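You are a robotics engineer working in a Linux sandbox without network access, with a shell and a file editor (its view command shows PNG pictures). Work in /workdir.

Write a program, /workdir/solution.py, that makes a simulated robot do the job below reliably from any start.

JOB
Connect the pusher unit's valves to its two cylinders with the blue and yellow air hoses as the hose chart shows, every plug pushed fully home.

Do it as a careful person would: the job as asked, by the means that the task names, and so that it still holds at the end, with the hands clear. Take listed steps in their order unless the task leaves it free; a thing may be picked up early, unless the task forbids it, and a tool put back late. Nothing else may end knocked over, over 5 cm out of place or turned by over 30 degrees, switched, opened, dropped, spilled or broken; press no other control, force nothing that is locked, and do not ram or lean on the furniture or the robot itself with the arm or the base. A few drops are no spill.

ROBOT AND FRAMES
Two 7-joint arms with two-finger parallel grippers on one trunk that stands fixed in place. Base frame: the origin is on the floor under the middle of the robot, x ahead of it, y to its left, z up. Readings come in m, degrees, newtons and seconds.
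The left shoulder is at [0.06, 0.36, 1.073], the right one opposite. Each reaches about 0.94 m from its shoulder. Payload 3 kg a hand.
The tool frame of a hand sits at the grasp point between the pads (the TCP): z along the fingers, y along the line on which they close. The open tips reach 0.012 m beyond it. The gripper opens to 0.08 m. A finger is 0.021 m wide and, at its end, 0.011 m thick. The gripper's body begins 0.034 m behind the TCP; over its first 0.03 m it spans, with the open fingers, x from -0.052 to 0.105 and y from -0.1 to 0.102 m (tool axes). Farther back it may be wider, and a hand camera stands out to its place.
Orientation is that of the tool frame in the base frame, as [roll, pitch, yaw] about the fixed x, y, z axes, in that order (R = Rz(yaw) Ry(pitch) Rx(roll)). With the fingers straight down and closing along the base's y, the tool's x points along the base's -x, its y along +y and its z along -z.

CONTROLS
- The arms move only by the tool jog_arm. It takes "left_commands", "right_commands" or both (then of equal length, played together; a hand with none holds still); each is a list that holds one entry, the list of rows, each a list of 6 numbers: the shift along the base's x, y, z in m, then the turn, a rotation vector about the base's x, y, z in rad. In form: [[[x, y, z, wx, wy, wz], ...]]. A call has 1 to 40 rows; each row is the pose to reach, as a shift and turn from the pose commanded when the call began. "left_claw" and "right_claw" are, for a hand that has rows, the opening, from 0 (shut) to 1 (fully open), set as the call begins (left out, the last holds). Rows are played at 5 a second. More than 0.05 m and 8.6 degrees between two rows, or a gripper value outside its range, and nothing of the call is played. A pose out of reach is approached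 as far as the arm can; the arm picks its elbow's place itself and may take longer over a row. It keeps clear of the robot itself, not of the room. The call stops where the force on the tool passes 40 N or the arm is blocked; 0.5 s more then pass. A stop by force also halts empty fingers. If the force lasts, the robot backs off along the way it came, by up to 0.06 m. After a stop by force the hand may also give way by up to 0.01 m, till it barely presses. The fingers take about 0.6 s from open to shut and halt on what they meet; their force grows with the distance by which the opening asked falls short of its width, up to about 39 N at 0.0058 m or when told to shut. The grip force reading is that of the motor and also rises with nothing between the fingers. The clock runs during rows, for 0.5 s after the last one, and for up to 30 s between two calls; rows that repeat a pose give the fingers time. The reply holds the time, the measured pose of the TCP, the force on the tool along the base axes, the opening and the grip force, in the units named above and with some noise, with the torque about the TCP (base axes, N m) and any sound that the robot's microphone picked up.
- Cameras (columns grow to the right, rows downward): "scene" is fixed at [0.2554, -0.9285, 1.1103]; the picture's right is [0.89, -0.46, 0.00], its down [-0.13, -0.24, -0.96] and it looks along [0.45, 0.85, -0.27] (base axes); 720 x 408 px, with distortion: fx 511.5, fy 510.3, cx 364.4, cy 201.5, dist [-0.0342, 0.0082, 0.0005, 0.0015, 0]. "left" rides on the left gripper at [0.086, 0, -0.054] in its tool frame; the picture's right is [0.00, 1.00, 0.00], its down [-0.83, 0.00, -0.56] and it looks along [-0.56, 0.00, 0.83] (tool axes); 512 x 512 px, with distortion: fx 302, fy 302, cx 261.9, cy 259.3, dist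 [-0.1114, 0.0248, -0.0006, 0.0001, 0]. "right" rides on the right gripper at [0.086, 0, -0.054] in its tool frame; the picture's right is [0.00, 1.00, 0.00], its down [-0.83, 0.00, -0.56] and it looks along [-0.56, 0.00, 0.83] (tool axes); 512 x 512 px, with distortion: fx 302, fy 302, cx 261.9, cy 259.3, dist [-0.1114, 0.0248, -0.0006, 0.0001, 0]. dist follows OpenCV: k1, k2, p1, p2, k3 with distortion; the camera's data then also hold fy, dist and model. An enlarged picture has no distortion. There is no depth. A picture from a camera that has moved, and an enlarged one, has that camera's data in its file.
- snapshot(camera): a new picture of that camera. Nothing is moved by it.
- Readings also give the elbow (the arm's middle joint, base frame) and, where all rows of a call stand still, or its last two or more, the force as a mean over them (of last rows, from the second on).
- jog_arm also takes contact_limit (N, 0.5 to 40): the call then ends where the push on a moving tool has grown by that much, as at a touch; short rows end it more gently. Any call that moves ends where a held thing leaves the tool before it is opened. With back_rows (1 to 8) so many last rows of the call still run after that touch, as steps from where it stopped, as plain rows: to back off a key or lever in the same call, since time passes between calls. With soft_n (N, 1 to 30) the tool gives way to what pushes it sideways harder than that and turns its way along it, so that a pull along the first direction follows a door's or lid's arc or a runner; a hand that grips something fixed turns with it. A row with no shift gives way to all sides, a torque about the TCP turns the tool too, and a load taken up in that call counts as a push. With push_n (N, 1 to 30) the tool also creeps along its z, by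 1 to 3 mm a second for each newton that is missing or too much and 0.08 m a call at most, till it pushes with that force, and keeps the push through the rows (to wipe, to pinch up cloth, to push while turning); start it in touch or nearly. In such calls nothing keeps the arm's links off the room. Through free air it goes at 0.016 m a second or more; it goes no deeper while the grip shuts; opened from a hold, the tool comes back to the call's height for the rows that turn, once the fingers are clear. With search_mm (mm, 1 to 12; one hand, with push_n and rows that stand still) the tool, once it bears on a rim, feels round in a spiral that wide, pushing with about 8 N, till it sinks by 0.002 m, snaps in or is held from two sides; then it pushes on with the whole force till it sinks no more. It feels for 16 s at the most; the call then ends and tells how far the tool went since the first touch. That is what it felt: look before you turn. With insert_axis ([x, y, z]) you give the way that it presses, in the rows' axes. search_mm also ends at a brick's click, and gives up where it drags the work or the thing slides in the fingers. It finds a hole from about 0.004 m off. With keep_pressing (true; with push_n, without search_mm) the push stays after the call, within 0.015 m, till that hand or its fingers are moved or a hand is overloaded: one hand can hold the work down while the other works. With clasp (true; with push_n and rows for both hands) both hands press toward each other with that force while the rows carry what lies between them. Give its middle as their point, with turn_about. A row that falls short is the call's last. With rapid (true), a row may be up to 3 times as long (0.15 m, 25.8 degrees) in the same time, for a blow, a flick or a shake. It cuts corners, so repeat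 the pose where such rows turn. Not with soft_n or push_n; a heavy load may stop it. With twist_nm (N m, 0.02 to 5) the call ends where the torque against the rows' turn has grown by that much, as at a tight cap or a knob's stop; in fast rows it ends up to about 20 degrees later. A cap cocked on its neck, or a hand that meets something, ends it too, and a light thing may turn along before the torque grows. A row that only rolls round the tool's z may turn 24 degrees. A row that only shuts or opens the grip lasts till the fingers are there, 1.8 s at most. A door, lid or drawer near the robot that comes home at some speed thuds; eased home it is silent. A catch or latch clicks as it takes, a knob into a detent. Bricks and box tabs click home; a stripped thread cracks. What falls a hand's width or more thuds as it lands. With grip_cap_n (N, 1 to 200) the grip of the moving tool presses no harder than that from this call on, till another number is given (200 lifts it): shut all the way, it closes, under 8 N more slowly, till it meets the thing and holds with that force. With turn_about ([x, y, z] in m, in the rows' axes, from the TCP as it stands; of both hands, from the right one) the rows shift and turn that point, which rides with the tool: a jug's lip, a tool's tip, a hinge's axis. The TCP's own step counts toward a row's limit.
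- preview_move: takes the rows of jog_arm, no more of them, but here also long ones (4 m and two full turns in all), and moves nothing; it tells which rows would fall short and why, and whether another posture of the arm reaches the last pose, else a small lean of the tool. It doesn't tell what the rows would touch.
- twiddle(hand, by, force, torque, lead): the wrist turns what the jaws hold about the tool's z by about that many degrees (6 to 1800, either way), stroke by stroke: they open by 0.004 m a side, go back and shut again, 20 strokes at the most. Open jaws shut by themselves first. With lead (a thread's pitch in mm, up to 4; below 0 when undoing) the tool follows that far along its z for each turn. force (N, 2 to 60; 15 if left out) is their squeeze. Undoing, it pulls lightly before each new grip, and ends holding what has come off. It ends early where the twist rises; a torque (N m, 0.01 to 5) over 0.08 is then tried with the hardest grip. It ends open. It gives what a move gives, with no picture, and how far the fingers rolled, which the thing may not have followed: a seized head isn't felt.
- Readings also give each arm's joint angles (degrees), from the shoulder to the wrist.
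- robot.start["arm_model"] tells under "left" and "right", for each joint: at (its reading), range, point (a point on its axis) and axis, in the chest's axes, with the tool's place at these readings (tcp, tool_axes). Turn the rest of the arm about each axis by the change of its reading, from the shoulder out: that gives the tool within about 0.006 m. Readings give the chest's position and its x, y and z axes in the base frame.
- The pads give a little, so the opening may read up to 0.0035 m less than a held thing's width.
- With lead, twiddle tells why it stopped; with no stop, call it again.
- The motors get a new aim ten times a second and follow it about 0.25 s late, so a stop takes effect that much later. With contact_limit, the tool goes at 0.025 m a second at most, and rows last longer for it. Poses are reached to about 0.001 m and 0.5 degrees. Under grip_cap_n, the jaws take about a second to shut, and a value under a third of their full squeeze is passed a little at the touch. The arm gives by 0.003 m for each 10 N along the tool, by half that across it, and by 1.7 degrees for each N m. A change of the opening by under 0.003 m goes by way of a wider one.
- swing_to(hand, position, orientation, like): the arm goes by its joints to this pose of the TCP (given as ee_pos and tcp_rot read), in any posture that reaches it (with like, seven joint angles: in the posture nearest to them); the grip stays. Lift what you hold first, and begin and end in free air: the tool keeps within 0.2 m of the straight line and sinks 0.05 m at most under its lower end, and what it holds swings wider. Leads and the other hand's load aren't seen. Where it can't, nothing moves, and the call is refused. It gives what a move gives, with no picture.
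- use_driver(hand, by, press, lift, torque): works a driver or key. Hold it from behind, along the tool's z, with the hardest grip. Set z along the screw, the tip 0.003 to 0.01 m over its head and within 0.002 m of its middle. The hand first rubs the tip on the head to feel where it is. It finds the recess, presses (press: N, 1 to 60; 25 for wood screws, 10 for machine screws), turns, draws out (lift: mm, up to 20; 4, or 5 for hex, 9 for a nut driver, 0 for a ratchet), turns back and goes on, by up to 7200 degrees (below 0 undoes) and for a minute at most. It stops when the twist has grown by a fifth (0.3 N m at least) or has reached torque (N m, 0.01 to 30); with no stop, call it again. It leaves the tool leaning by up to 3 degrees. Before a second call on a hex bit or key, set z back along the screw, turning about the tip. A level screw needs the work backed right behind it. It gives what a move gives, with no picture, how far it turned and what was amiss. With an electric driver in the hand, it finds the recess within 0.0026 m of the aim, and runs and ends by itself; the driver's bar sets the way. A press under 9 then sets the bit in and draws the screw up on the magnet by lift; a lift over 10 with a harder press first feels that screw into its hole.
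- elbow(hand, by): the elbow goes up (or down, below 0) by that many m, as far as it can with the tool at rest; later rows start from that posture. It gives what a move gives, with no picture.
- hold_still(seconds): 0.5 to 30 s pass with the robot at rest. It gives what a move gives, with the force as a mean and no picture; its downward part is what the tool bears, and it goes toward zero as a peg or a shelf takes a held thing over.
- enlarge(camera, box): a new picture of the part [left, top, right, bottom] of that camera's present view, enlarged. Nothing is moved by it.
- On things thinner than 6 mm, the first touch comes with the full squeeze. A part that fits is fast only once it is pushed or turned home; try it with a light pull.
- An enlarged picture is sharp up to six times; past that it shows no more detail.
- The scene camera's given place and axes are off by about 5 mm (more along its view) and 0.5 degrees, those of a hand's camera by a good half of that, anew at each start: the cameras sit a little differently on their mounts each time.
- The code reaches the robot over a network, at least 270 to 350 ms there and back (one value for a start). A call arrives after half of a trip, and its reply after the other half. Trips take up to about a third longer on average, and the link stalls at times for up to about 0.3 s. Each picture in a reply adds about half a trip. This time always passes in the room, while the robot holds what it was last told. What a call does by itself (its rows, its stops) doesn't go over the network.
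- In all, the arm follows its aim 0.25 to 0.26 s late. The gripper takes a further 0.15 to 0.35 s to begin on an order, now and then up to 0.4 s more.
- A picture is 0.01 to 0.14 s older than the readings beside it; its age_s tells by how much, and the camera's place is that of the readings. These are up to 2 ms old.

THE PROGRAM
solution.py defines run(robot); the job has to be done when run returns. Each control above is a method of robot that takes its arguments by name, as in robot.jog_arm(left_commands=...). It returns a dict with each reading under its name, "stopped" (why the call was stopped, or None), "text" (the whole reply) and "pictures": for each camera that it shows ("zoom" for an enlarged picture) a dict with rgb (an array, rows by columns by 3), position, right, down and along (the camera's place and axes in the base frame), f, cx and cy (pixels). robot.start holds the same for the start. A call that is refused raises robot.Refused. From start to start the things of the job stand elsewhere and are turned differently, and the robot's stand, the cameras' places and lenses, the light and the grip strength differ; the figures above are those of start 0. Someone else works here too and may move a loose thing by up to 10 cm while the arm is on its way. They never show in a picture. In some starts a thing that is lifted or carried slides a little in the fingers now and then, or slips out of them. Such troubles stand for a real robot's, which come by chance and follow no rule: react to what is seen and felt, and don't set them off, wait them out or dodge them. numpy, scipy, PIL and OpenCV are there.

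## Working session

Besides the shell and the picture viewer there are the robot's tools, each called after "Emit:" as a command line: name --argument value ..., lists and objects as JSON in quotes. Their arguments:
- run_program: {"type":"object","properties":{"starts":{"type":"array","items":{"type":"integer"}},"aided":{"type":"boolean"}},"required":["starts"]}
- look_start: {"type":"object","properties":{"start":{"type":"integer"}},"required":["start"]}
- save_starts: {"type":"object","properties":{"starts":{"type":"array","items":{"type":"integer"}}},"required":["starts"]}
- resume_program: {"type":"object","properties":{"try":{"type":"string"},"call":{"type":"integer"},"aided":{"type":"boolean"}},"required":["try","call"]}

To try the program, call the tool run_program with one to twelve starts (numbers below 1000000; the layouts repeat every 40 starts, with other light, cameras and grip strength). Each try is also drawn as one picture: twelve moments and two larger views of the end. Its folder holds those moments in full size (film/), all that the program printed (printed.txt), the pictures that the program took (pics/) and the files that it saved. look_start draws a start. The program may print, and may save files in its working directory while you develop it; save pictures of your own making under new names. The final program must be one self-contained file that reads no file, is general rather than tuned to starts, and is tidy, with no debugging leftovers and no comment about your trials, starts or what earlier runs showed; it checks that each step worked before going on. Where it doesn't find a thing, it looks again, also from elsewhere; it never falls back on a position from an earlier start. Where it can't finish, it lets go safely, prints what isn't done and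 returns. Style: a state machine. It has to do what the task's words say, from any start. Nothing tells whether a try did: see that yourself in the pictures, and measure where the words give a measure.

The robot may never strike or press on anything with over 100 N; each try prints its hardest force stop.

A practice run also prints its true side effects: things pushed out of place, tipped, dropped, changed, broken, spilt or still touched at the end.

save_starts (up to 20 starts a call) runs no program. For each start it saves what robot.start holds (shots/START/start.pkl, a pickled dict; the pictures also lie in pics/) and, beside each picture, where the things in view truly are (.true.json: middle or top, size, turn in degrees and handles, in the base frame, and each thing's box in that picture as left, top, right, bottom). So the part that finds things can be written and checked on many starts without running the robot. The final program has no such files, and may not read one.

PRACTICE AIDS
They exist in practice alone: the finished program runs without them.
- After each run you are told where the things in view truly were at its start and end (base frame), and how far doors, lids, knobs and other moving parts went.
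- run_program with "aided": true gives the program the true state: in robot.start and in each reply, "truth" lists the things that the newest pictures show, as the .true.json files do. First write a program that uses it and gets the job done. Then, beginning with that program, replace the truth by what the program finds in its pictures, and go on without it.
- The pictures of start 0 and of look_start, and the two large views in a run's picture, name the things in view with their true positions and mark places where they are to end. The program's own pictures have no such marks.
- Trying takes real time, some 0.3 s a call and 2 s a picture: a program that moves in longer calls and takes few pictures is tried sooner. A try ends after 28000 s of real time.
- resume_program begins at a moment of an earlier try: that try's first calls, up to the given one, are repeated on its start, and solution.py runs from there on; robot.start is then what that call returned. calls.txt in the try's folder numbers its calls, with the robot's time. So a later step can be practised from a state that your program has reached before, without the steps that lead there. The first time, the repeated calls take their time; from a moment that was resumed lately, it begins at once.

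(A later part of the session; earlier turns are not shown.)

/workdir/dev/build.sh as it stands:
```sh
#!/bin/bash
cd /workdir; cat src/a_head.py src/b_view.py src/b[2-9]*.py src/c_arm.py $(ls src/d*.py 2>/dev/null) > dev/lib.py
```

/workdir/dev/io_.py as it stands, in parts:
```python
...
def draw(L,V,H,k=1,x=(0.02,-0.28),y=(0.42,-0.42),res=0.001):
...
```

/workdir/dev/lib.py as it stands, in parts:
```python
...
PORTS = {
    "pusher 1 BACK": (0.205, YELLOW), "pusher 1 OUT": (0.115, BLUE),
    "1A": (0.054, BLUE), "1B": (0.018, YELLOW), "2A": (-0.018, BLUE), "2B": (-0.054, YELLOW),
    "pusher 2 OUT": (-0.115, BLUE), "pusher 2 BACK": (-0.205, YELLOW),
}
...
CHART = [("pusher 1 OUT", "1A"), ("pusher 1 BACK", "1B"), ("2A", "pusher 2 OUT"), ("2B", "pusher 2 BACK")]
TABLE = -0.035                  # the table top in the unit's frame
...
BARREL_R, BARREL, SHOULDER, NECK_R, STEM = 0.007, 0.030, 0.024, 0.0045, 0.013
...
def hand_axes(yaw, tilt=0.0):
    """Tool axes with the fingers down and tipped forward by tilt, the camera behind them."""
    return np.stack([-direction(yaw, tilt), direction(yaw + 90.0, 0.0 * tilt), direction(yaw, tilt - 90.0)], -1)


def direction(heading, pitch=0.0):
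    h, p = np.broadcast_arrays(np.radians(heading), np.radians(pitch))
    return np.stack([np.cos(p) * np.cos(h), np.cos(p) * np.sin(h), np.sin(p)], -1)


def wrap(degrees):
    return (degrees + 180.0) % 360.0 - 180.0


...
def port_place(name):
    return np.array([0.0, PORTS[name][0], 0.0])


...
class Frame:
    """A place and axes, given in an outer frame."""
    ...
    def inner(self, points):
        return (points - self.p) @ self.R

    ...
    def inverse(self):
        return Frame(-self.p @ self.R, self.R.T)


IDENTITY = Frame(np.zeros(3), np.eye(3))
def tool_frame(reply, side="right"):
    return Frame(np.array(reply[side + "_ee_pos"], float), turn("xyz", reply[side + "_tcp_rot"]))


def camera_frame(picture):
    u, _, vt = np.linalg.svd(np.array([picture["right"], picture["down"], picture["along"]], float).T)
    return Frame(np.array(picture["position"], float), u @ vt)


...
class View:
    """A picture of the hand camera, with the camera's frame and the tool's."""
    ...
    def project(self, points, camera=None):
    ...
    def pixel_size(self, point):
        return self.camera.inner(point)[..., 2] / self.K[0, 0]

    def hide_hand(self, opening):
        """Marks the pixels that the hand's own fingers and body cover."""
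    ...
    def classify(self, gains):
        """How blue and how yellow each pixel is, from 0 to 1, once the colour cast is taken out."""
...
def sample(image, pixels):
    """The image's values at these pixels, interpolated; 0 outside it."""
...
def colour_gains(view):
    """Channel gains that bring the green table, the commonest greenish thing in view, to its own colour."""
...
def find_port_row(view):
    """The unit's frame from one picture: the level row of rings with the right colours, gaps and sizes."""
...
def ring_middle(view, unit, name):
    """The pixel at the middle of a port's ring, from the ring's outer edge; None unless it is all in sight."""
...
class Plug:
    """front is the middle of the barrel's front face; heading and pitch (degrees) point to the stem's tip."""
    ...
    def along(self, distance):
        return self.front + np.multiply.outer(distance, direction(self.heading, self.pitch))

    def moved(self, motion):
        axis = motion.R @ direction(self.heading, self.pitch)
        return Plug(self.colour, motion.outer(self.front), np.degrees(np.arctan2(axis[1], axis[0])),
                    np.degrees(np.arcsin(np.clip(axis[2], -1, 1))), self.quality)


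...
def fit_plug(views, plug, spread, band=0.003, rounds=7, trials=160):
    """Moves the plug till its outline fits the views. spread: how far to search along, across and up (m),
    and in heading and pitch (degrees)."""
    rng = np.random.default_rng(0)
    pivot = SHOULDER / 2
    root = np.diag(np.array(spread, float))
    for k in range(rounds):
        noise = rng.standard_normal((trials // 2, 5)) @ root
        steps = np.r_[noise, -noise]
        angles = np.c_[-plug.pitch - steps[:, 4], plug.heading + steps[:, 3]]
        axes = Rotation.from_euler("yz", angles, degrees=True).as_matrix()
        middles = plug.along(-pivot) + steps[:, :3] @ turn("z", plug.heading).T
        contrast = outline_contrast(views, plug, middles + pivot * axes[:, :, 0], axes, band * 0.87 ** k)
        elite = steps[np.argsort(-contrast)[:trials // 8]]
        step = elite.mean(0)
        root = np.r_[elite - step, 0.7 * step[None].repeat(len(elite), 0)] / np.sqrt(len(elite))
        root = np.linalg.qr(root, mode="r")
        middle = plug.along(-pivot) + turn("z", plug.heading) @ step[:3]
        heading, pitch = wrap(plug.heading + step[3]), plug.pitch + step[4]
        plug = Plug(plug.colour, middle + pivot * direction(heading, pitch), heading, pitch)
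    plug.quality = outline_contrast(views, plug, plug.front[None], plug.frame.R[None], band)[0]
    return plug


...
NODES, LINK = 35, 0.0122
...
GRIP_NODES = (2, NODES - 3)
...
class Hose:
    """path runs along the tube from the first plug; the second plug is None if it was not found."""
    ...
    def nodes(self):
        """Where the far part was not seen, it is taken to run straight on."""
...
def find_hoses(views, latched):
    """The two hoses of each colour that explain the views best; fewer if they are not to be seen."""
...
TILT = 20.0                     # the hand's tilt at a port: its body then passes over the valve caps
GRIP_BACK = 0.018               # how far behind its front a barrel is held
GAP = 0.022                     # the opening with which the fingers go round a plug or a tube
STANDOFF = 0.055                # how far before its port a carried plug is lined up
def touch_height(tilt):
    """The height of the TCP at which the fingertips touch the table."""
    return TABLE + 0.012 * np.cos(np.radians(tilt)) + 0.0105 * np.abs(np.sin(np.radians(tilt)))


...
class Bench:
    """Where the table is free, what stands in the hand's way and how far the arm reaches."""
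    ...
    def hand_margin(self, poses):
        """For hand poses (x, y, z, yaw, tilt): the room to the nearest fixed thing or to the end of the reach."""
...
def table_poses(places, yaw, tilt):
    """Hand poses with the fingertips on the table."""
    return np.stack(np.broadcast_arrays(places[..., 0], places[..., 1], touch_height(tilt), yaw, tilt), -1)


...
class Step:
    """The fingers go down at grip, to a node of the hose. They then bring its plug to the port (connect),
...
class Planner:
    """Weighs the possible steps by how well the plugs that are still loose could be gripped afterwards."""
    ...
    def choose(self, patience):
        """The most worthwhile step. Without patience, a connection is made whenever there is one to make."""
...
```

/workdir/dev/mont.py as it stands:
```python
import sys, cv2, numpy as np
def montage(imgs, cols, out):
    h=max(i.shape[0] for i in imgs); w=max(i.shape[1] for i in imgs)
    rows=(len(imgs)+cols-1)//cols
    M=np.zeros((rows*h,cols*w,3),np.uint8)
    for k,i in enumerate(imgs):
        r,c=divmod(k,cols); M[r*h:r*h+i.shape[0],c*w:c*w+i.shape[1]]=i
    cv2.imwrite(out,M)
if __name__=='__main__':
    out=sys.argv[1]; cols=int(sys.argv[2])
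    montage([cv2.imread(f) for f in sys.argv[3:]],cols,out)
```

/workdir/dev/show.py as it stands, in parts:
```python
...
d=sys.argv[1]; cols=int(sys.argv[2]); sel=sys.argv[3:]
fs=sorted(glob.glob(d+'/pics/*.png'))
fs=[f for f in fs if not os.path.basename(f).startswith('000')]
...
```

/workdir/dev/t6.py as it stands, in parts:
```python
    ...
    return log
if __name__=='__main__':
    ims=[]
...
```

View /workdir/dev/m.png

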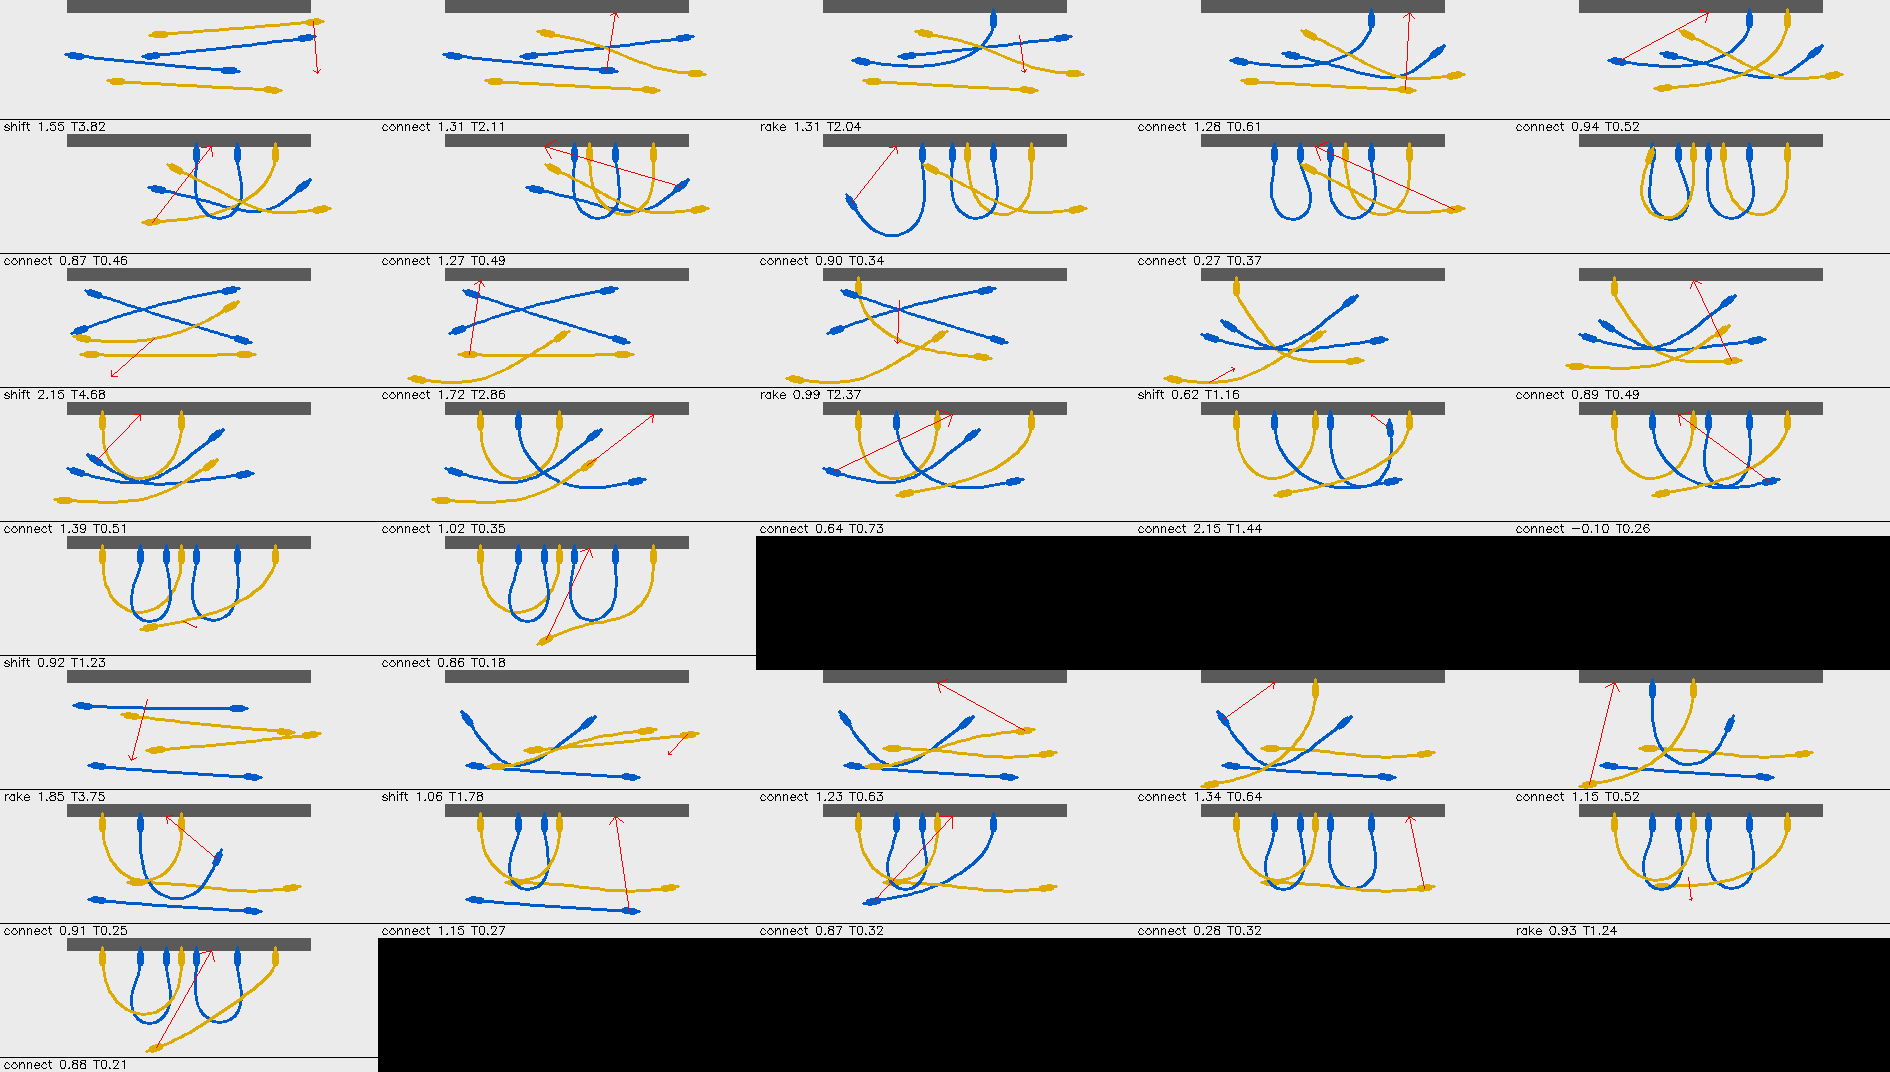

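```bash
cd /workdir; cat > src/c_arm.py <<'E'


# ---------------------------------------------------------------- the arm

def hand_frame(pose):
    return Frame(np.asarray(pose[:3], float), hand_axes(pose[3], pose[4]))


def at_height(pose, z):
    return np.r_[pose[:2], z, pose[3:]]


class Arm:
    """Moves one arm to hand poses (x, y, z, yaw, tilt) in the work frame, and takes its camera's pictures."""

    def __init__(self, robot, side):
        self.robot, self.side = robot, side
        self.reply = robot.start
        self.work = IDENTITY
        self.mount = tool_frame(robot.start, side).inverse() @ camera_frame(robot.start["pictures"][side])
        self.camera_error = IDENTITY
        self.gains = None
        self.heard = []

    @property
    def frame(self):
        return self.work.inverse() @ tool_frame(self.reply, self.side)

    @property
    def pose(self):
        frame = self.frame
        yaw = np.degrees(np.arctan2(-frame.R[0, 1], frame.R[1, 1]))
        fingers = frame.R[:, 2]
        return np.r_[frame.p, yaw, np.degrees(np.arctan2(fingers @ direction(yaw), -fingers[2]))]

    @property
    def width(self):
        return self.reply[self.side + "_width"]

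    def play(self, rows, **options):
        """One call through these poses; False if it was stopped."""
        here = tool_frame(self.reply, self.side)
        frames = [self.work @ hand_frame(row) for row in rows]
        offsets = [np.r_[frame.p - here.p, Rotation.from_matrix(frame.R @ here.R.T).as_rotvec()].tolist()
                   for frame in frames]
        self.reply = self.robot.jog_arm(**{self.side + "_commands": [offsets]}, **options)
        self.heard.append(str(self.reply.get("heard", "")))
        return not self.reply["stopped"]

    def move(self, *poses, step=0.04, rest=1, **options):
        """Goes through the poses; False if it was stopped or fell short."""
        rows = [self.pose]
        for pose in np.array(poses, float):
            change = pose - rows[-1]
            count = max(np.linalg.norm(change[:3]) / step, np.linalg.norm(change[3:]) / 7.5, 1)
            rows += list(np.linspace(rows[-1], pose, int(np.ceil(count)) + 1)[1:])
        goal = rows[-1]
        rows = rows[1:] + [goal] * rest
        while rows:
            turned = np.abs(np.array(rows[:40])[:, 3] - self.pose[3]) > 150
            count = turned.argmax() if turned.any() else 40
            if not self.play(rows[:count], **options):
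                return False
            rows = rows[count:]
        miss = np.abs(self.pose - goal)
        return miss[:3].max() < 0.008 and miss[3:].max() < 4

    def settle(self, pose, **options):
        """Goes to the pose and takes out what is left of the error."""
        for _ in range(3):
            if not self.move(pose, step=0.01, rest=2, **options):
                return False
            if np.abs(self.pose - pose)[:3].max() < 0.0005:
                break
        return True

    def set_opening(self, opening):
        self.play([self.pose] * 4, **self.claw(opening))

    def claw(self, opening):
        return {self.side + "_claw": opening / 0.08}

    def view(self, picture, hide_hand=True):
        given = self.work.inverse() @ camera_frame(picture)
        view = View(picture, given @ self.camera_error, given @ self.mount.inverse())
        if hide_hand:
            view.hide_hand(self.width)
        if self.gains is None:
            self.gains = colour_gains(view)
        view.classify(self.gains)
        return view

    def look(self):
        return self.view(self.robot.snapshot(camera=self.side)["pictures"][self.side])

    def look_at(self, point, radius, hide_hand=True):
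        """An enlarged picture of what lies within this radius of the point."""
        lens = self.robot.start["pictures"][self.side]
        whole = View(lens, self.frame @ self.mount @ self.camera_error, self.frame)
        half = radius / whole.pixel_size(point)
        middle = np.clip(whole.project(point), half, np.array(whole.rgb.shape[1::-1]) - half - 1)
        box = [int(round(edge)) for edge in np.r_[middle - half, middle + half]]
        return self.view(self.robot.enlarge(camera=self.side, box=box)["pictures"]["zoom"], hide_hand)
E
cat > src/d_job.py <<'E'


# ---------------------------------------------------------------- the job

PARKED = (0.35, 0.5, 1.12, 0, 0)                # the left hand, in the base frame
SEARCH_POSES = [(0.62, -0.15, 1.0, 0, 5), (0.55, -0.15, 1.08, 0, 5), (0.58, -0.32, 1.05, 0, 5),
                (0.58, 0.02, 1.05, 0, 5), (0.48, -0.15, 1.08, 0, 15)]
CALIBRATION_POSES = [(-0.08, 0.10, 0.10, 0, 28), (-0.09, 0.06, 0.11, -45, 12), (-0.09, -0.06, 0.11, 45, 12),
                     (-0.08, -0.10, 0.10, 0, 28), (-0.07, 0, 0.14, 0, -12)]
SURVEY_POSES = np.array([(-0.17, -0.22, 0.235, 0, 0), (-0.10, -0.08, 0.21, 0, -15),
                         (-0.10, 0.08, 0.21, 0, -15), (-0.17, 0.22, 0.235, 0, 0)])
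TRAVEL_HEIGHT = 0.11
MOST_STEPS = 45


class Job:
    """The state machine: each state is a method that returns the next one, or None at the end."""

    def __init__(self, robot):
        self.robot = robot
        self.arm = Arm(robot, "right")
        self.rng = np.random.default_rng(0)
        self.search_poses = list(SEARCH_POSES)
        self.latched = set()        # ports whose plug has gone home and withstood a pull
        self.setbacks = []          # steps that went wrong
        self.steps = self.tidied = self.relooks = self.attempts = 0
        self.hoses, self.bench, self.step = [], None, None
        self.held = None            # the gripped plug, in the tool frame

    def run(self):
        state = self.prepare
        while state:
            state = state()

    # ---- looking

    def prepare(self):
        Arm(self.robot, "left").move(PARKED)
        return self.find_unit

    def find_unit(self):
        arm = self.arm
        arm.work = IDENTITY
        if not self.search_poses:
            return self.finish
        arm.move(self.search_poses.pop(0), **arm.claw(0.08))
        unit = find_port_row(arm.look())
        if unit is None or np.linalg.norm(unit.p - arm.frame.p) > 0.45:
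            return self.find_unit
        arm.work = unit
        return self.calibrate

    def calibrate(self):
        """Measures the unit's place and the camera's mounting from several close views of the port rings."""
        arm, sightings = self.arm, []
        for pose in CALIBRATION_POSES:
            arm.move(pose, rest=2)
            view = arm.look()
            sightings += [(view, name, ring_middle(view, IDENTITY, name)) for name in PORTS]
        sightings = [sighting for sighting in sightings if sighting[2] is not None]
        if len(sightings) < 14:
            return self.find_unit
        unit, error, miss = calibrate(sightings, IDENTITY)
        if miss > 0.6:
            return self.find_unit
        arm.work, arm.camera_error = arm.work @ unit, error
        return self.survey

    def survey(self):
        """Looks over the whole table, from other places each time it has to look again."""
        arm, views = self.arm, []
        poses = SURVEY_POSES + self.rng.uniform(-1, 1, SURVEY_POSES.shape) * [0.03, 0.04, 0.02, 15, 0] * (self.relooks > 0)
        for pose in poses[::1 if arm.pose[1] < 0 else -1]:
            arm.move(pose, **arm.claw(0.08))
            views.append(arm.look())
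        self.hoses = find_hoses(views, self.latched)
        filled = [port for hose in self.hoses for port in hose.ports if port]
        self.bench = Bench(views, arm.work.inner(SHOULDER_PLACE), filled)
        clear = len(self.hoses) == 4 and all(all(hose.plugs) for hose in self.hoses) and self.latched <= set(filled)
        if not clear and self.relooks < 2:
            self.relooks += 1
            return self.survey
        self.relooks = 0
        self.latched &= set(filled)
        return self.plan

    def plan(self):
        self.steps += 1
        self.attempts = 0
        if len(self.latched) == len(PORTS) or self.steps > MOST_STEPS or not self.hoses:
            return self.finish
        for hose in self.hoses:
            for plug, node in zip(hose.plugs, GRIP_NODES):
                if plug and plug.port and plug.port not in self.latched:
                    grip = np.r_[plug.along(-GRIP_BACK)[0], PORTS[plug.port][0], touch_height(TILT) - TABLE - BARREL_R, 0, TILT]
                    self.step = Step("reseat", hose, node, grip, port=plug.port)
                    return self.approach
        self.step = Planner(self.bench, self.hoses, self.setbacks, self.rng).choose(self.tidied < 3)
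        if self.step is None:
            self.relooks = 1
            return self.survey
        self.tidied = 0 if self.step.kind == "connect" else self.tidied + 1
        return self.approach

    # ---- taking hold

    def approach(self):
        """Hovers over the grip and checks that the hose still lies there."""
        arm, step = self.arm, self.step
        hover = at_height(step.grip, step.grip[2] + 0.05)
        if not (arm.move(at_height(hover, TRAVEL_HEIGHT), **arm.claw(0.0 if step.kind == "rake" else GAP), rest=0)
                and arm.move(hover, rest=2, step=0.02)):
            return self.set_back
        if step.kind == "connect":
            seen = step.hose.plugs[GRIP_NODES.index(step.node)]
            view = arm.look_at(seen.along(-0.012), 0.035)
            lying = Plug(seen.colour, np.r_[seen.front[:2], TABLE + BARREL_R], seen.heading)
            plug = fit_plug([view], lying, (0.003, 0.002, 0, 5, 0), band=0.002)
            if plug.quality < 0.45 or np.linalg.norm(plug.front - lying.front) > 0.009:
                return self.set_back
            step.grip = table_poses(plug.along(-GRIP_BACK), step.grip[3] + wrap(plug.heading - step.grip[3]), TILT)
            if self.bench.hand_margin(step.grip) < -0.004:
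                return self.set_back
        elif not still_there(arm.look(), step.hose, step.node):
            return self.set_back
        return self.descend

    def descend(self):
        """Brings the fingers down round the hose; the table has to be felt where it is expected."""
        arm, grip = self.arm, self.step.grip
        if not arm.settle(at_height(grip, grip[2] + 0.017), contact_limit=6):
            return self.set_back
        if self.step.kind == "reseat":
            return self.grip if arm.settle(grip, contact_limit=5) else self.set_back
        arm.move(at_height(grip, grip[2] + 0.004), at_height(grip, grip[2] - 0.005), step=0.0015, contact_limit=4)
        touch = arm.pose[2]
        if abs(touch - grip[2]) > 0.0025:
            return self.set_back
        self.step.grip = at_height(grip, touch + (0.0015 if self.step.kind == "rake" else 0.0006))
        arm.move(self.step.grip)
        return self.rake if self.step.kind == "rake" else self.grip

    def grip(self):
        arm, step = self.arm, self.step
        on_plug = step.node in GRIP_NODES
        arm.set_opening(0.0 if on_plug else 0.001)
        if not (0.0108 < arm.width < 0.0145 if on_plug else 0.002 < arm.width < 0.0065):
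            return self.set_back
        if step.kind == "shift":
            return self.shift
        height = 0.0 if step.kind == "reseat" else step.grip[2] - 0.0006 - touch_height(TILT) + TABLE + BARREL_R
        front = np.r_[arm.pose[:2], height] + GRIP_BACK * direction(arm.pose[3])
        self.held = Plug(step.hose.colour, front, arm.pose[3]).moved(arm.frame.inverse())
        return self.insert if step.kind == "reseat" else self.carry

    def lead(self, goal, lowest):
        """Carries what is held over to the goal, as low as the things on the way allow."""
        start = self.arm.pose
        for z in np.arange(lowest, 0.075, 0.005):
            way = np.linspace(at_height(start, z), at_height(goal, z), 30)
            if self.bench.hand_margin(way).min() > 0:
                break
        return self.arm.move(way[0], way[-1], step=0.015, rest=0, contact_limit=10)

    # ---- tidying

    def rake(self):
        swept = self.arm.move(at_height(self.step.goal, self.step.grip[2]), step=0.01, contact_limit=8)
        return self.release if swept else self.set_back

    def shift(self):
        if not self.lead(self.step.goal, TABLE + 0.035):
            self.setbacks.append(self.step)
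        return self.set_down

    def set_down(self):
        """Lowers what is held till it meets the table or whatever lies there."""
        pose = self.arm.pose
        if self.arm.width > 0.002:
            self.arm.move(at_height(pose, touch_height(pose[4]) + 0.0015), step=0.004, contact_limit=4)
        return self.release

    # ---- connecting

    def pose_for(self, front):
        """The hand pose that holds the plug level, facing the unit, with its front at this place."""
        plug = self.held.moved(hand_frame((0, 0, 0, 0, TILT)))
        tilt = np.clip(TILT - plug.pitch, TILT - 2, TILT + 9)
        plug = self.held.moved(hand_frame((0, 0, 0, 0, tilt)))
        return np.r_[front - plug.along(STEM) + [STEM, 0, 0], 0, tilt]

    def carry(self):
        lined_up = self.pose_for(port_place(self.step.port) - [STANDOFF, 0, 0])
        return self.inspect if self.lead(lined_up, 0.035) else self.take_back

    def inspect(self):
        """Looks how the plug sits between the fingers now."""
        arm = self.arm
        if not arm.move(self.pose_for(port_place(self.step.port) + [-0.022, 0, 0.012]), step=0.01, contact_limit=8):
            return self.take_back
        expected = self.held.moved(arm.frame)
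        view = arm.look_at(expected.along(-0.014), 0.02, hide_hand=False)
        plug = fit_plug([view], expected, (0.002, 0.0005, 0.0015, 1.5, 3), band=0.0012, rounds=9)
        self.held = plug.moved(arm.frame.inverse())
        standard = self.held.moved(hand_frame((0, 0, 0, 0, TILT)))
        if plug.quality < 0.4 or not -12 < standard.pitch < 6 or standard.front[0] < 0.0145 or arm.width < 0.0108:
            return self.take_back
        return self.insert

    def insert(self):
        arm, port = self.arm, port_place(self.step.port)
        self.attempts += 1
        if self.step.kind == "connect" and not arm.settle(self.pose_for(port - [STEM + 0.004, 0, 0]), contact_limit=5):
            return self.withdraw
        arm.heard.clear()
        arm.move(self.pose_for(port + [0.009, 0, 0]), step=0.0012, contact_limit=17)
        snapped = any("snap" in sound for sound in arm.heard)
        short = -self.held.moved(arm.frame).front[0]
        return self.test_hold if snapped or short < 0.002 else self.withdraw

    def test_hold(self):
        """A plug that is home withstands a light pull."""
        arm = self.arm
        home = arm.pose
        arm.move(home - [0.008, 0, 0, 0, 0], step=0.001, contact_limit=6)
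        if not arm.reply["stopped"] or home[0] - arm.pose[0] > 0.003 or arm.width < 0.0108:
            return self.withdraw
        self.latched.add(self.step.port)
        return self.release

    def withdraw(self):
        """Draws a plug that has not gone home back from its port."""
        arm = self.arm
        if not arm.move(arm.pose * [0, 1, 1, 1, 1] + [-0.022 - GRIP_BACK, 0, 0, 0, 0], step=0.002, contact_limit=8):
            return self.set_back
        if self.step.kind == "reseat":
            self.step.kind, self.step.grip = "connect", table_poses(np.array([-0.1, arm.pose[1]]), 0.0, TILT)
        return self.inspect if self.attempts < 3 else self.take_back

    def take_back(self):
        """Lays the plug down where it was picked up."""
        self.setbacks.append(self.step)
        if self.arm.width > 0.002:
            self.lead(self.step.grip, 0.035)
        return self.set_down

    # ---- letting go

    def set_back(self):
        self.setbacks.append(self.step)
        return self.release

    def release(self):
        arm = self.arm
        if self.step.kind != "rake" and arm.width < GAP - 0.003:
            arm.set_opening(GAP)
        pose = arm.pose
        if self.step.kind == "rake":
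            pose[:2] += 0.008 * direction(pose[3])[:2]
        arm.move(pose, at_height(pose, max(pose[2], TRAVEL_HEIGHT)), step=0.015, rest=0)
        return self.survey

    def finish(self):
        joined = [set(hose.ports) for hose in self.hoses]
        missing = [pair for pair in CHART if set(pair) not in joined or not set(pair) <= self.latched]
        for pair in missing:
            print("Not done: the hose from %s to %s." % pair)
        if not missing:
            print("All four hoses are connected.")


def run(robot):
    Job(robot).run()
E
cat >> src/b2_hoses.py <<'E'


def still_there(view, hose, node):
    """Whether the view shows the hose's colour along the piece around this node."""
    piece = hose.nodes()[max(node - 4, 1):min(node + 5, NODES - 1)]
    pixels = view.project(piece)
    seen = sample(view.clear, pixels) > 0.5
    slack = 2 * int(0.003 / view.pixel_size(piece.mean(0))) + 1
    colour = sample(cv2.dilate(view.masks[hose.colour], np.ones((slack, slack))), pixels[seen])
    return not seen.any() or np.mean(colour > 0.5) > 0.6
E
sed -i 's|^UP = np.array.*|SHOULDER_PLACE = np.array([0.06, -0.36, 1.073])     # of the right arm, in the base frame|' src/a_head.py
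python3 - <<'E'
p='/workdir/src/b2_hoses.py'; s=open(p).read()
s=s.replace('''        root = np.linalg.qr(root, mode="r")''','''        root = np.linalg.qr(root, mode="r")''')
open(p,'w').write(s)
E
cat > dev/hook.py <<'E'


import pickle as _pk, time as _tm
_np=lambda a,d=4: np.round(np.asarray(a,float),d).tolist()
_LOG=[]; _SHORT=[]; _N=[0]
def _say(*a):
    with open('log.txt','a') as f: print(*a,file=f)
_play=Arm.play
def _play2(self,rows,**o):
    r=_play(self,rows,**o); rp=self.reply; _N[0]+=1
    _say('   play',_N[0],len(rows),'->',_np(rows[-1][:3]),_np(rows[-1][3:],1),'at',_np(self.pose[:3]),_np(self.pose[3:],1),'w',self.width,'F',rp[self.side+'_wrist_force'],o,'t',rp['clock'],(rp['stopped'] or '')[:110],rp.get('heard',''))
    return r
Arm.play=_play2
_view=Arm.view; _VIEWS=[]
def _view2(self,picture,hide_hand=True):
    v=_view(self,picture,hide_hand); _N[0]+=1; _VIEWS.append(dict(K=v.K,dist=v.dist,cam=(v.camera.p,v.camera.R),tool=(v.tool.p,v.tool.R),width=self.width,hide=hide_hand,gains=self.gains)); _say('   view',len(_VIEWS)-1,'call',_N[0]); return v
Arm.view=_view2
_fit=fit_plug
def fit_plug(views,plug,*a,**k):
    r=_fit(views,plug,*a,**k)
    if len(views)==1:
        _say('   fit: d',_np(1000*plug.frame.inner(r.front),1),'tip',_np(1000*(plug.frame.inner(r.along(STEM))-[STEM,0,0]),1),'dh %.1f dp %.1f q %.2f'%(wrap(r.heading-plug.heading),r.pitch-plug.pitch,r.quality))
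        _LOG.append(('fit',len(_VIEWS)-1,vars(plug).copy(),vars(r).copy()))
    return r
def _hd(h): return dict(plugs=[p and vars(p).copy() for p in h.plugs],path=h.path,cost=h.cost,doubtful=h.doubtful)
def _run(self):
    state=self.prepare; t0=_tm.time()
    try:
        while state:
            name=state.__name__; _say(name,'(call %d)'%_N[0]); c=_tm.process_time(); nxt=state()
            if name=='calibrate': _say('   unit',_np(self.arm.work.p),_np(self.arm.camera_error.p))
            if name=='survey':
                _say('   hoses',[(h.colour,h.ports,round(h.cost,1),h.doubtful,all(h.plugs)) for h in self.hoses],'cpu %.1f'%(_tm.process_time()-c))
                _LOG.append(('survey',len(_VIEWS),[_hd(h) for h in self.hoses],set(self.latched)))
                if nxt==self.survey: _SHORT.append('?')
            if name=='plan' and nxt==self.approach:
                s=self.step; _say('   step',s.kind,s.hose.colour,s.hose.ports,s.node,_np(s.grip,3),s.goal is not None and _np(s.goal,3),s.port,'%.2f'%s.worth,'cpu %.1f'%(_tm.process_time()-c))
                _LOG.append(('step',s.kind,[i for i,h in enumerate(self.hoses) if h is s.hose][0],s.node,s.grip.copy(),s.goal,s.port,s.worth))
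                _SHORT.append(' '+(s.kind if s.kind!='connect' else s.port.replace('pusher ','').replace(' ','')))
            if nxt and nxt.__name__ in('set_back','take_back','withdraw') : _SHORT.append('[%s>%s]'%(name,nxt.__name__[:4]))
            state=nxt
    finally:
        _pk.dump((_LOG,_VIEWS),open('log.pkl','wb'))
        print(''.join(_SHORT),'| real %.0f'%(_tm.time()-t0))
Job.run=_run
E
cat > dev/mk.sh <<'E'
#!/bin/bash
cd /workdir; bash dev/build.sh; cat dev/lib.py dev/hook.py > solution.py; python3 -c "import ast;ast.parse(open('solution.py').read())"; python3 -m pyflakes dev/lib.py 2>/dev/null
E
bash dev/mk.sh
```

```text
(no output)
```

Emit:
run_program --starts '[21,19]'

```text
start 21: the program ran to its end; ended at 3437 s after 1383 calls; force stops 0; side effects: none; picture: runs/011_start21/film.png
truly, at the start (base frame, m): blue air hose middle [0.582, -0.146, 0.743]; blue hose plug middle [0.597, 0.045, 0.747], turned 176.0 degrees; blue hose plug middle [0.57, -0.338, 0.747], turned -4.0 degrees; yellow air hose middle [0.652, -0.286, 0.743]; yellow hose plug middle [0.634, -0.095, 0.747], turned -174.0 degrees; yellow hose plug middle [0.672, -0.477, 0.747], turned 6.0 degrees; blue air hose middle [0.735, -0.113, 0.743]; blue hose plug middle [0.74, 0.079, 0.747], turned 179.0 degrees; blue hose plug middle [0.733, -0.305, 0.747], turned -1.0 degrees; yellow air hose middle [0.696, -0.225, 0.743]; yellow hose plug middle [0.717, -0.035, 0.747], turned 174.0 degrees; yellow hose plug middle [0.678, -0.417, 0.747], turned -6.0 degrees; guide pillar middle [0.7, 0.225, 0.784], turned 0.0 degrees; guide pillar middle [0.75, 0.225, 0.784], turned 0.0 degrees; cavity insert middle [0.62, 0.315, 0.752], turned 6.0 degrees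; guide pillar middle [0.8, 0.225, 0.784], turned 0.0 degrees
truly, at the end (base frame, m): blue air hose middle [0.735, -0.236, 0.768]; blue hose plug middle [0.787, -0.198, 0.776], turned -79.0 degrees; blue hose plug middle [0.758, -0.393, 0.747], turned 8.0 degrees; yellow air hose middle [0.695, -0.074, 0.768]; yellow hose plug middle [0.787, 0.025, 0.776], turned 86.0 degrees; yellow hose plug middle [0.787, -0.162, 0.776], turned 90.0 degrees; blue air hose middle [0.617, -0.184, 0.758]; blue hose plug middle [0.497, -0.22, 0.651], turned -55.0 degrees; blue hose plug middle [0.787, -0.126, 0.776], turned 90.0 degrees; yellow air hose middle [0.691, -0.31, 0.759]; yellow hose plug middle [0.787, -0.234, 0.775], turned 89.0 degrees; yellow hose plug middle [0.787, -0.385, 0.776], turned 91.0 degrees; bronze filter middle [0.705, -0.62, 0.757], turned 0.0 degrees; bronze filter middle [0.755, -0.62, 0.757], turned 0.0 degrees; bronze filter middle [0.805, -0.62, 0.757], turned 0.0 degrees; pick head body middle [0.625, -0.78, 0.769], turned -84.0 degrees
Not done: the hose from pusher 1 OUT to 1A.
Not done: the hose from 2A to pusher 2 OUT.
 2BACK[insert>with][inspect>take] 1BACK[insert>with] rake?? shift shift 2A?? 1B?? shift?? shift?? 2BACK?? 2B?? shift?? 1A?? shift?? shift?? rake[approach>set_]?? rake[approach>set_]?? shift?? shift?? rake[approach>set_]?? rake[approach>set_]?? rake[approach>set_]?? rake[approach>set_]?? rake[approach>set_]?? rake[approach>set_]?? rake[approach>set_]?? rake[approach>set_]?? rake[approach>set_]?? rake[approach>set_]?? rake[approach>set_]?? rake[approach>set_]?? rake[approach>set_]?? rake[approach>set_]?? rake[approach>set_]?? rake[approach>set_]?? rake[approach>set_]?? rake[approach>set_]?? rake[approach>set_]?? rake[approach>set_]??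 rake[approach>set_]?? rake[approach>set_]?? rake[approach>set_]?? rake[approach>set_]?? rake[approach>set_]??? | real 3255

start 19: the program ran to its end; ended at 2508 s after 987 calls; force stops 0; side effects: air hose3 a on the floor; air hose3 b on the floor; picture: runs/011_start19/film.png
truly, at the start (base frame, m): blue air hose middle [0.731, -0.048, 0.745]; blue hose plug middle [0.675, 0.135, 0.747], turned -160.0 degrees; blue hose plug middle [0.774, -0.235, 0.747], turned 10.0 degrees; yellow air hose middle [0.618, -0.08, 0.743]; yellow hose plug middle [0.619, 0.112, 0.747], turned -180.0 degrees; yellow hose plug middle [0.62, -0.272, 0.747], turned 0.0 degrees; blue air hose middle [0.708, -0.079, 0.743]; blue hose plug middle [0.767, 0.103, 0.747], turned -19.0 degrees; blue hose plug middle [0.652, -0.263, 0.747], turned 165.0 degrees; yellow air hose middle [0.673, -0.058, 0.745]; yellow hose plug middle [0.659, 0.131, 0.747], turned -3.0 degrees; yellow hose plug middle [0.738, -0.235, 0.747], turned -137.0 degrees; guide pillar middle [0.7, 0.275, 0.784], turned 0.0 degrees; guide pillar middle [0.75, 0.275, 0.784], turned 0.0 degrees; guide pillar middle [0.8, 0.275, 0.784], turned 0.0 degrees; cavity insert middle [0.62, 0.365, 0.752], turned 6.0 degrees
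truly, at the end (base frame, m): blue air hose middle [0.687, -0.196, 0.761]; blue hose plug middle [0.787, -0.148, 0.776], turned -88.0 degrees; blue hose plug middle [0.787, -0.245, 0.776], turned -89.0 degrees; yellow air hose middle [0.692, -0.264, 0.76]; yellow hose plug middle [0.787, -0.184, 0.776], turned 86.0 degrees; yellow hose plug middle [0.787, -0.335, 0.776], turned 84.0 degrees; blue air hose middle [0.686, -0.046, 0.76]; blue hose plug middle [0.787, -0.015, 0.776], turned 92.0 degrees; blue hose plug middle [0.787, -0.076, 0.776], turned 83.0 degrees; yellow air hose middle [0.39, -0.015, 0.003]; yellow hose plug middle [0.49, -0.177, 0.007], turned 28.0 degrees; yellow hose plug middle [0.261, 0.126, 0.007], turned -135.0 degrees; guide pillar middle [0.7, 0.275, 0.784], turned 0.0 degrees; guide pillar middle [0.75, 0.275, 0.784], turned 0.0 degrees; guide pillar middle [0.8, 0.275, 0.784], turned 0.0 degrees; cavity insert middle [0.62, 0.365, 0.752], turned 6.0 degrees
Not done: the hose from pusher 1 BACK to 1B.
 shift?? 2B?? shift?? rake?? 2A?? shift?? shift?? 1OUT?? 1A?? 2OUT?? 2BACK???????????????????????????????????? | real 2376
```

```bash
cd /workdir; cat > dev/logv.py <<'E'
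# usage: logv.py RUN [first last] : one tile for each planned step
import sys,glob,pickle,json; sys.path.insert(0,'/workdir/dev')
import lib as L, numpy as np, cv2
from io_ import *
def load(run):
    LOG,VS=pickle.load(open(run+'/log.pkl','rb'))
    fs=[f for f in glob.glob(run+'/pics/*.png') if not os.path.basename(f).startswith('000')]
    fs.sort(key=lambda f:int(os.path.basename(f).split('_')[0]))
    def view(i):
        d=VS[i]; p=dict(rgb=cv2.imread(fs[i])[...,::-1].copy(),f=d['K'][0,0],fy=d['K'][1,1],cx=d['K'][0,2],cy=d['K'][1,2],dist=d['dist'])
        v=L.View(p,L.Frame(*d['cam']),L.Frame(*d['tool']))
        if d['hide']: v.hide_hand(d['width'])
        v.classify(d['gains']); return v
    return LOG,view,fs
def hoses(ds): return [L.Hose(tuple(p and L.Plug(**p) for p in d['plugs']),d['path'],d['cost'],d['doubtful']) for d in ds]
if __name__=='__main__':
    run=sys.argv[1]; a,b=(int(sys.argv[2]),int(sys.argv[3])) if len(sys.argv)>3 else (0,99)
    LOG,view,fs=load(run); ims=[]; n=0; last=None; res=0.00135
    def tile(e,st):
        V=[view(i) for i in range(e[1]-4,e[1])]; V.sort(key=lambda v:v.camera.p[1]); H=hoses(e[2])
        im,px=draw(L,V,H,x=(0.03,-0.30),y=(0.42,-0.42),res=res)
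        t=f'{n} '+' '.join('%.0f%s'%(h.cost,'?' if h.doubtful else '') for h in H)
        if st:
            g=st[4]; e2=st[5] if st[5] is not None else L.port_place(st[6]); cv2.arrowedLine(im,px(g),px(e2),(0,255,0),2,tipLength=0.08)
            t+=f' | {st[1]} {g[3]:.0f}>{(st[5][3] if st[5] is not None else 0):.0f} w{st[7]:.1f}'
        cv2.putText(im,t,(3,im.shape[0]-5),0,0.5,(0,0,255),1,cv2.LINE_AA); return im
    for e in LOG:
        if e[0]=='survey': last=e
        if e[0]=='step':
            if a<=n<=b: ims.append(tile(last,e))
            n+=1
    if n<=b: ims.append(tile(last,None))
    montage(ims,3,'/workdir/dev/m.png')
E
python3 dev/logv.py runs/011_start21 0 14
```

```text
(no output)
```

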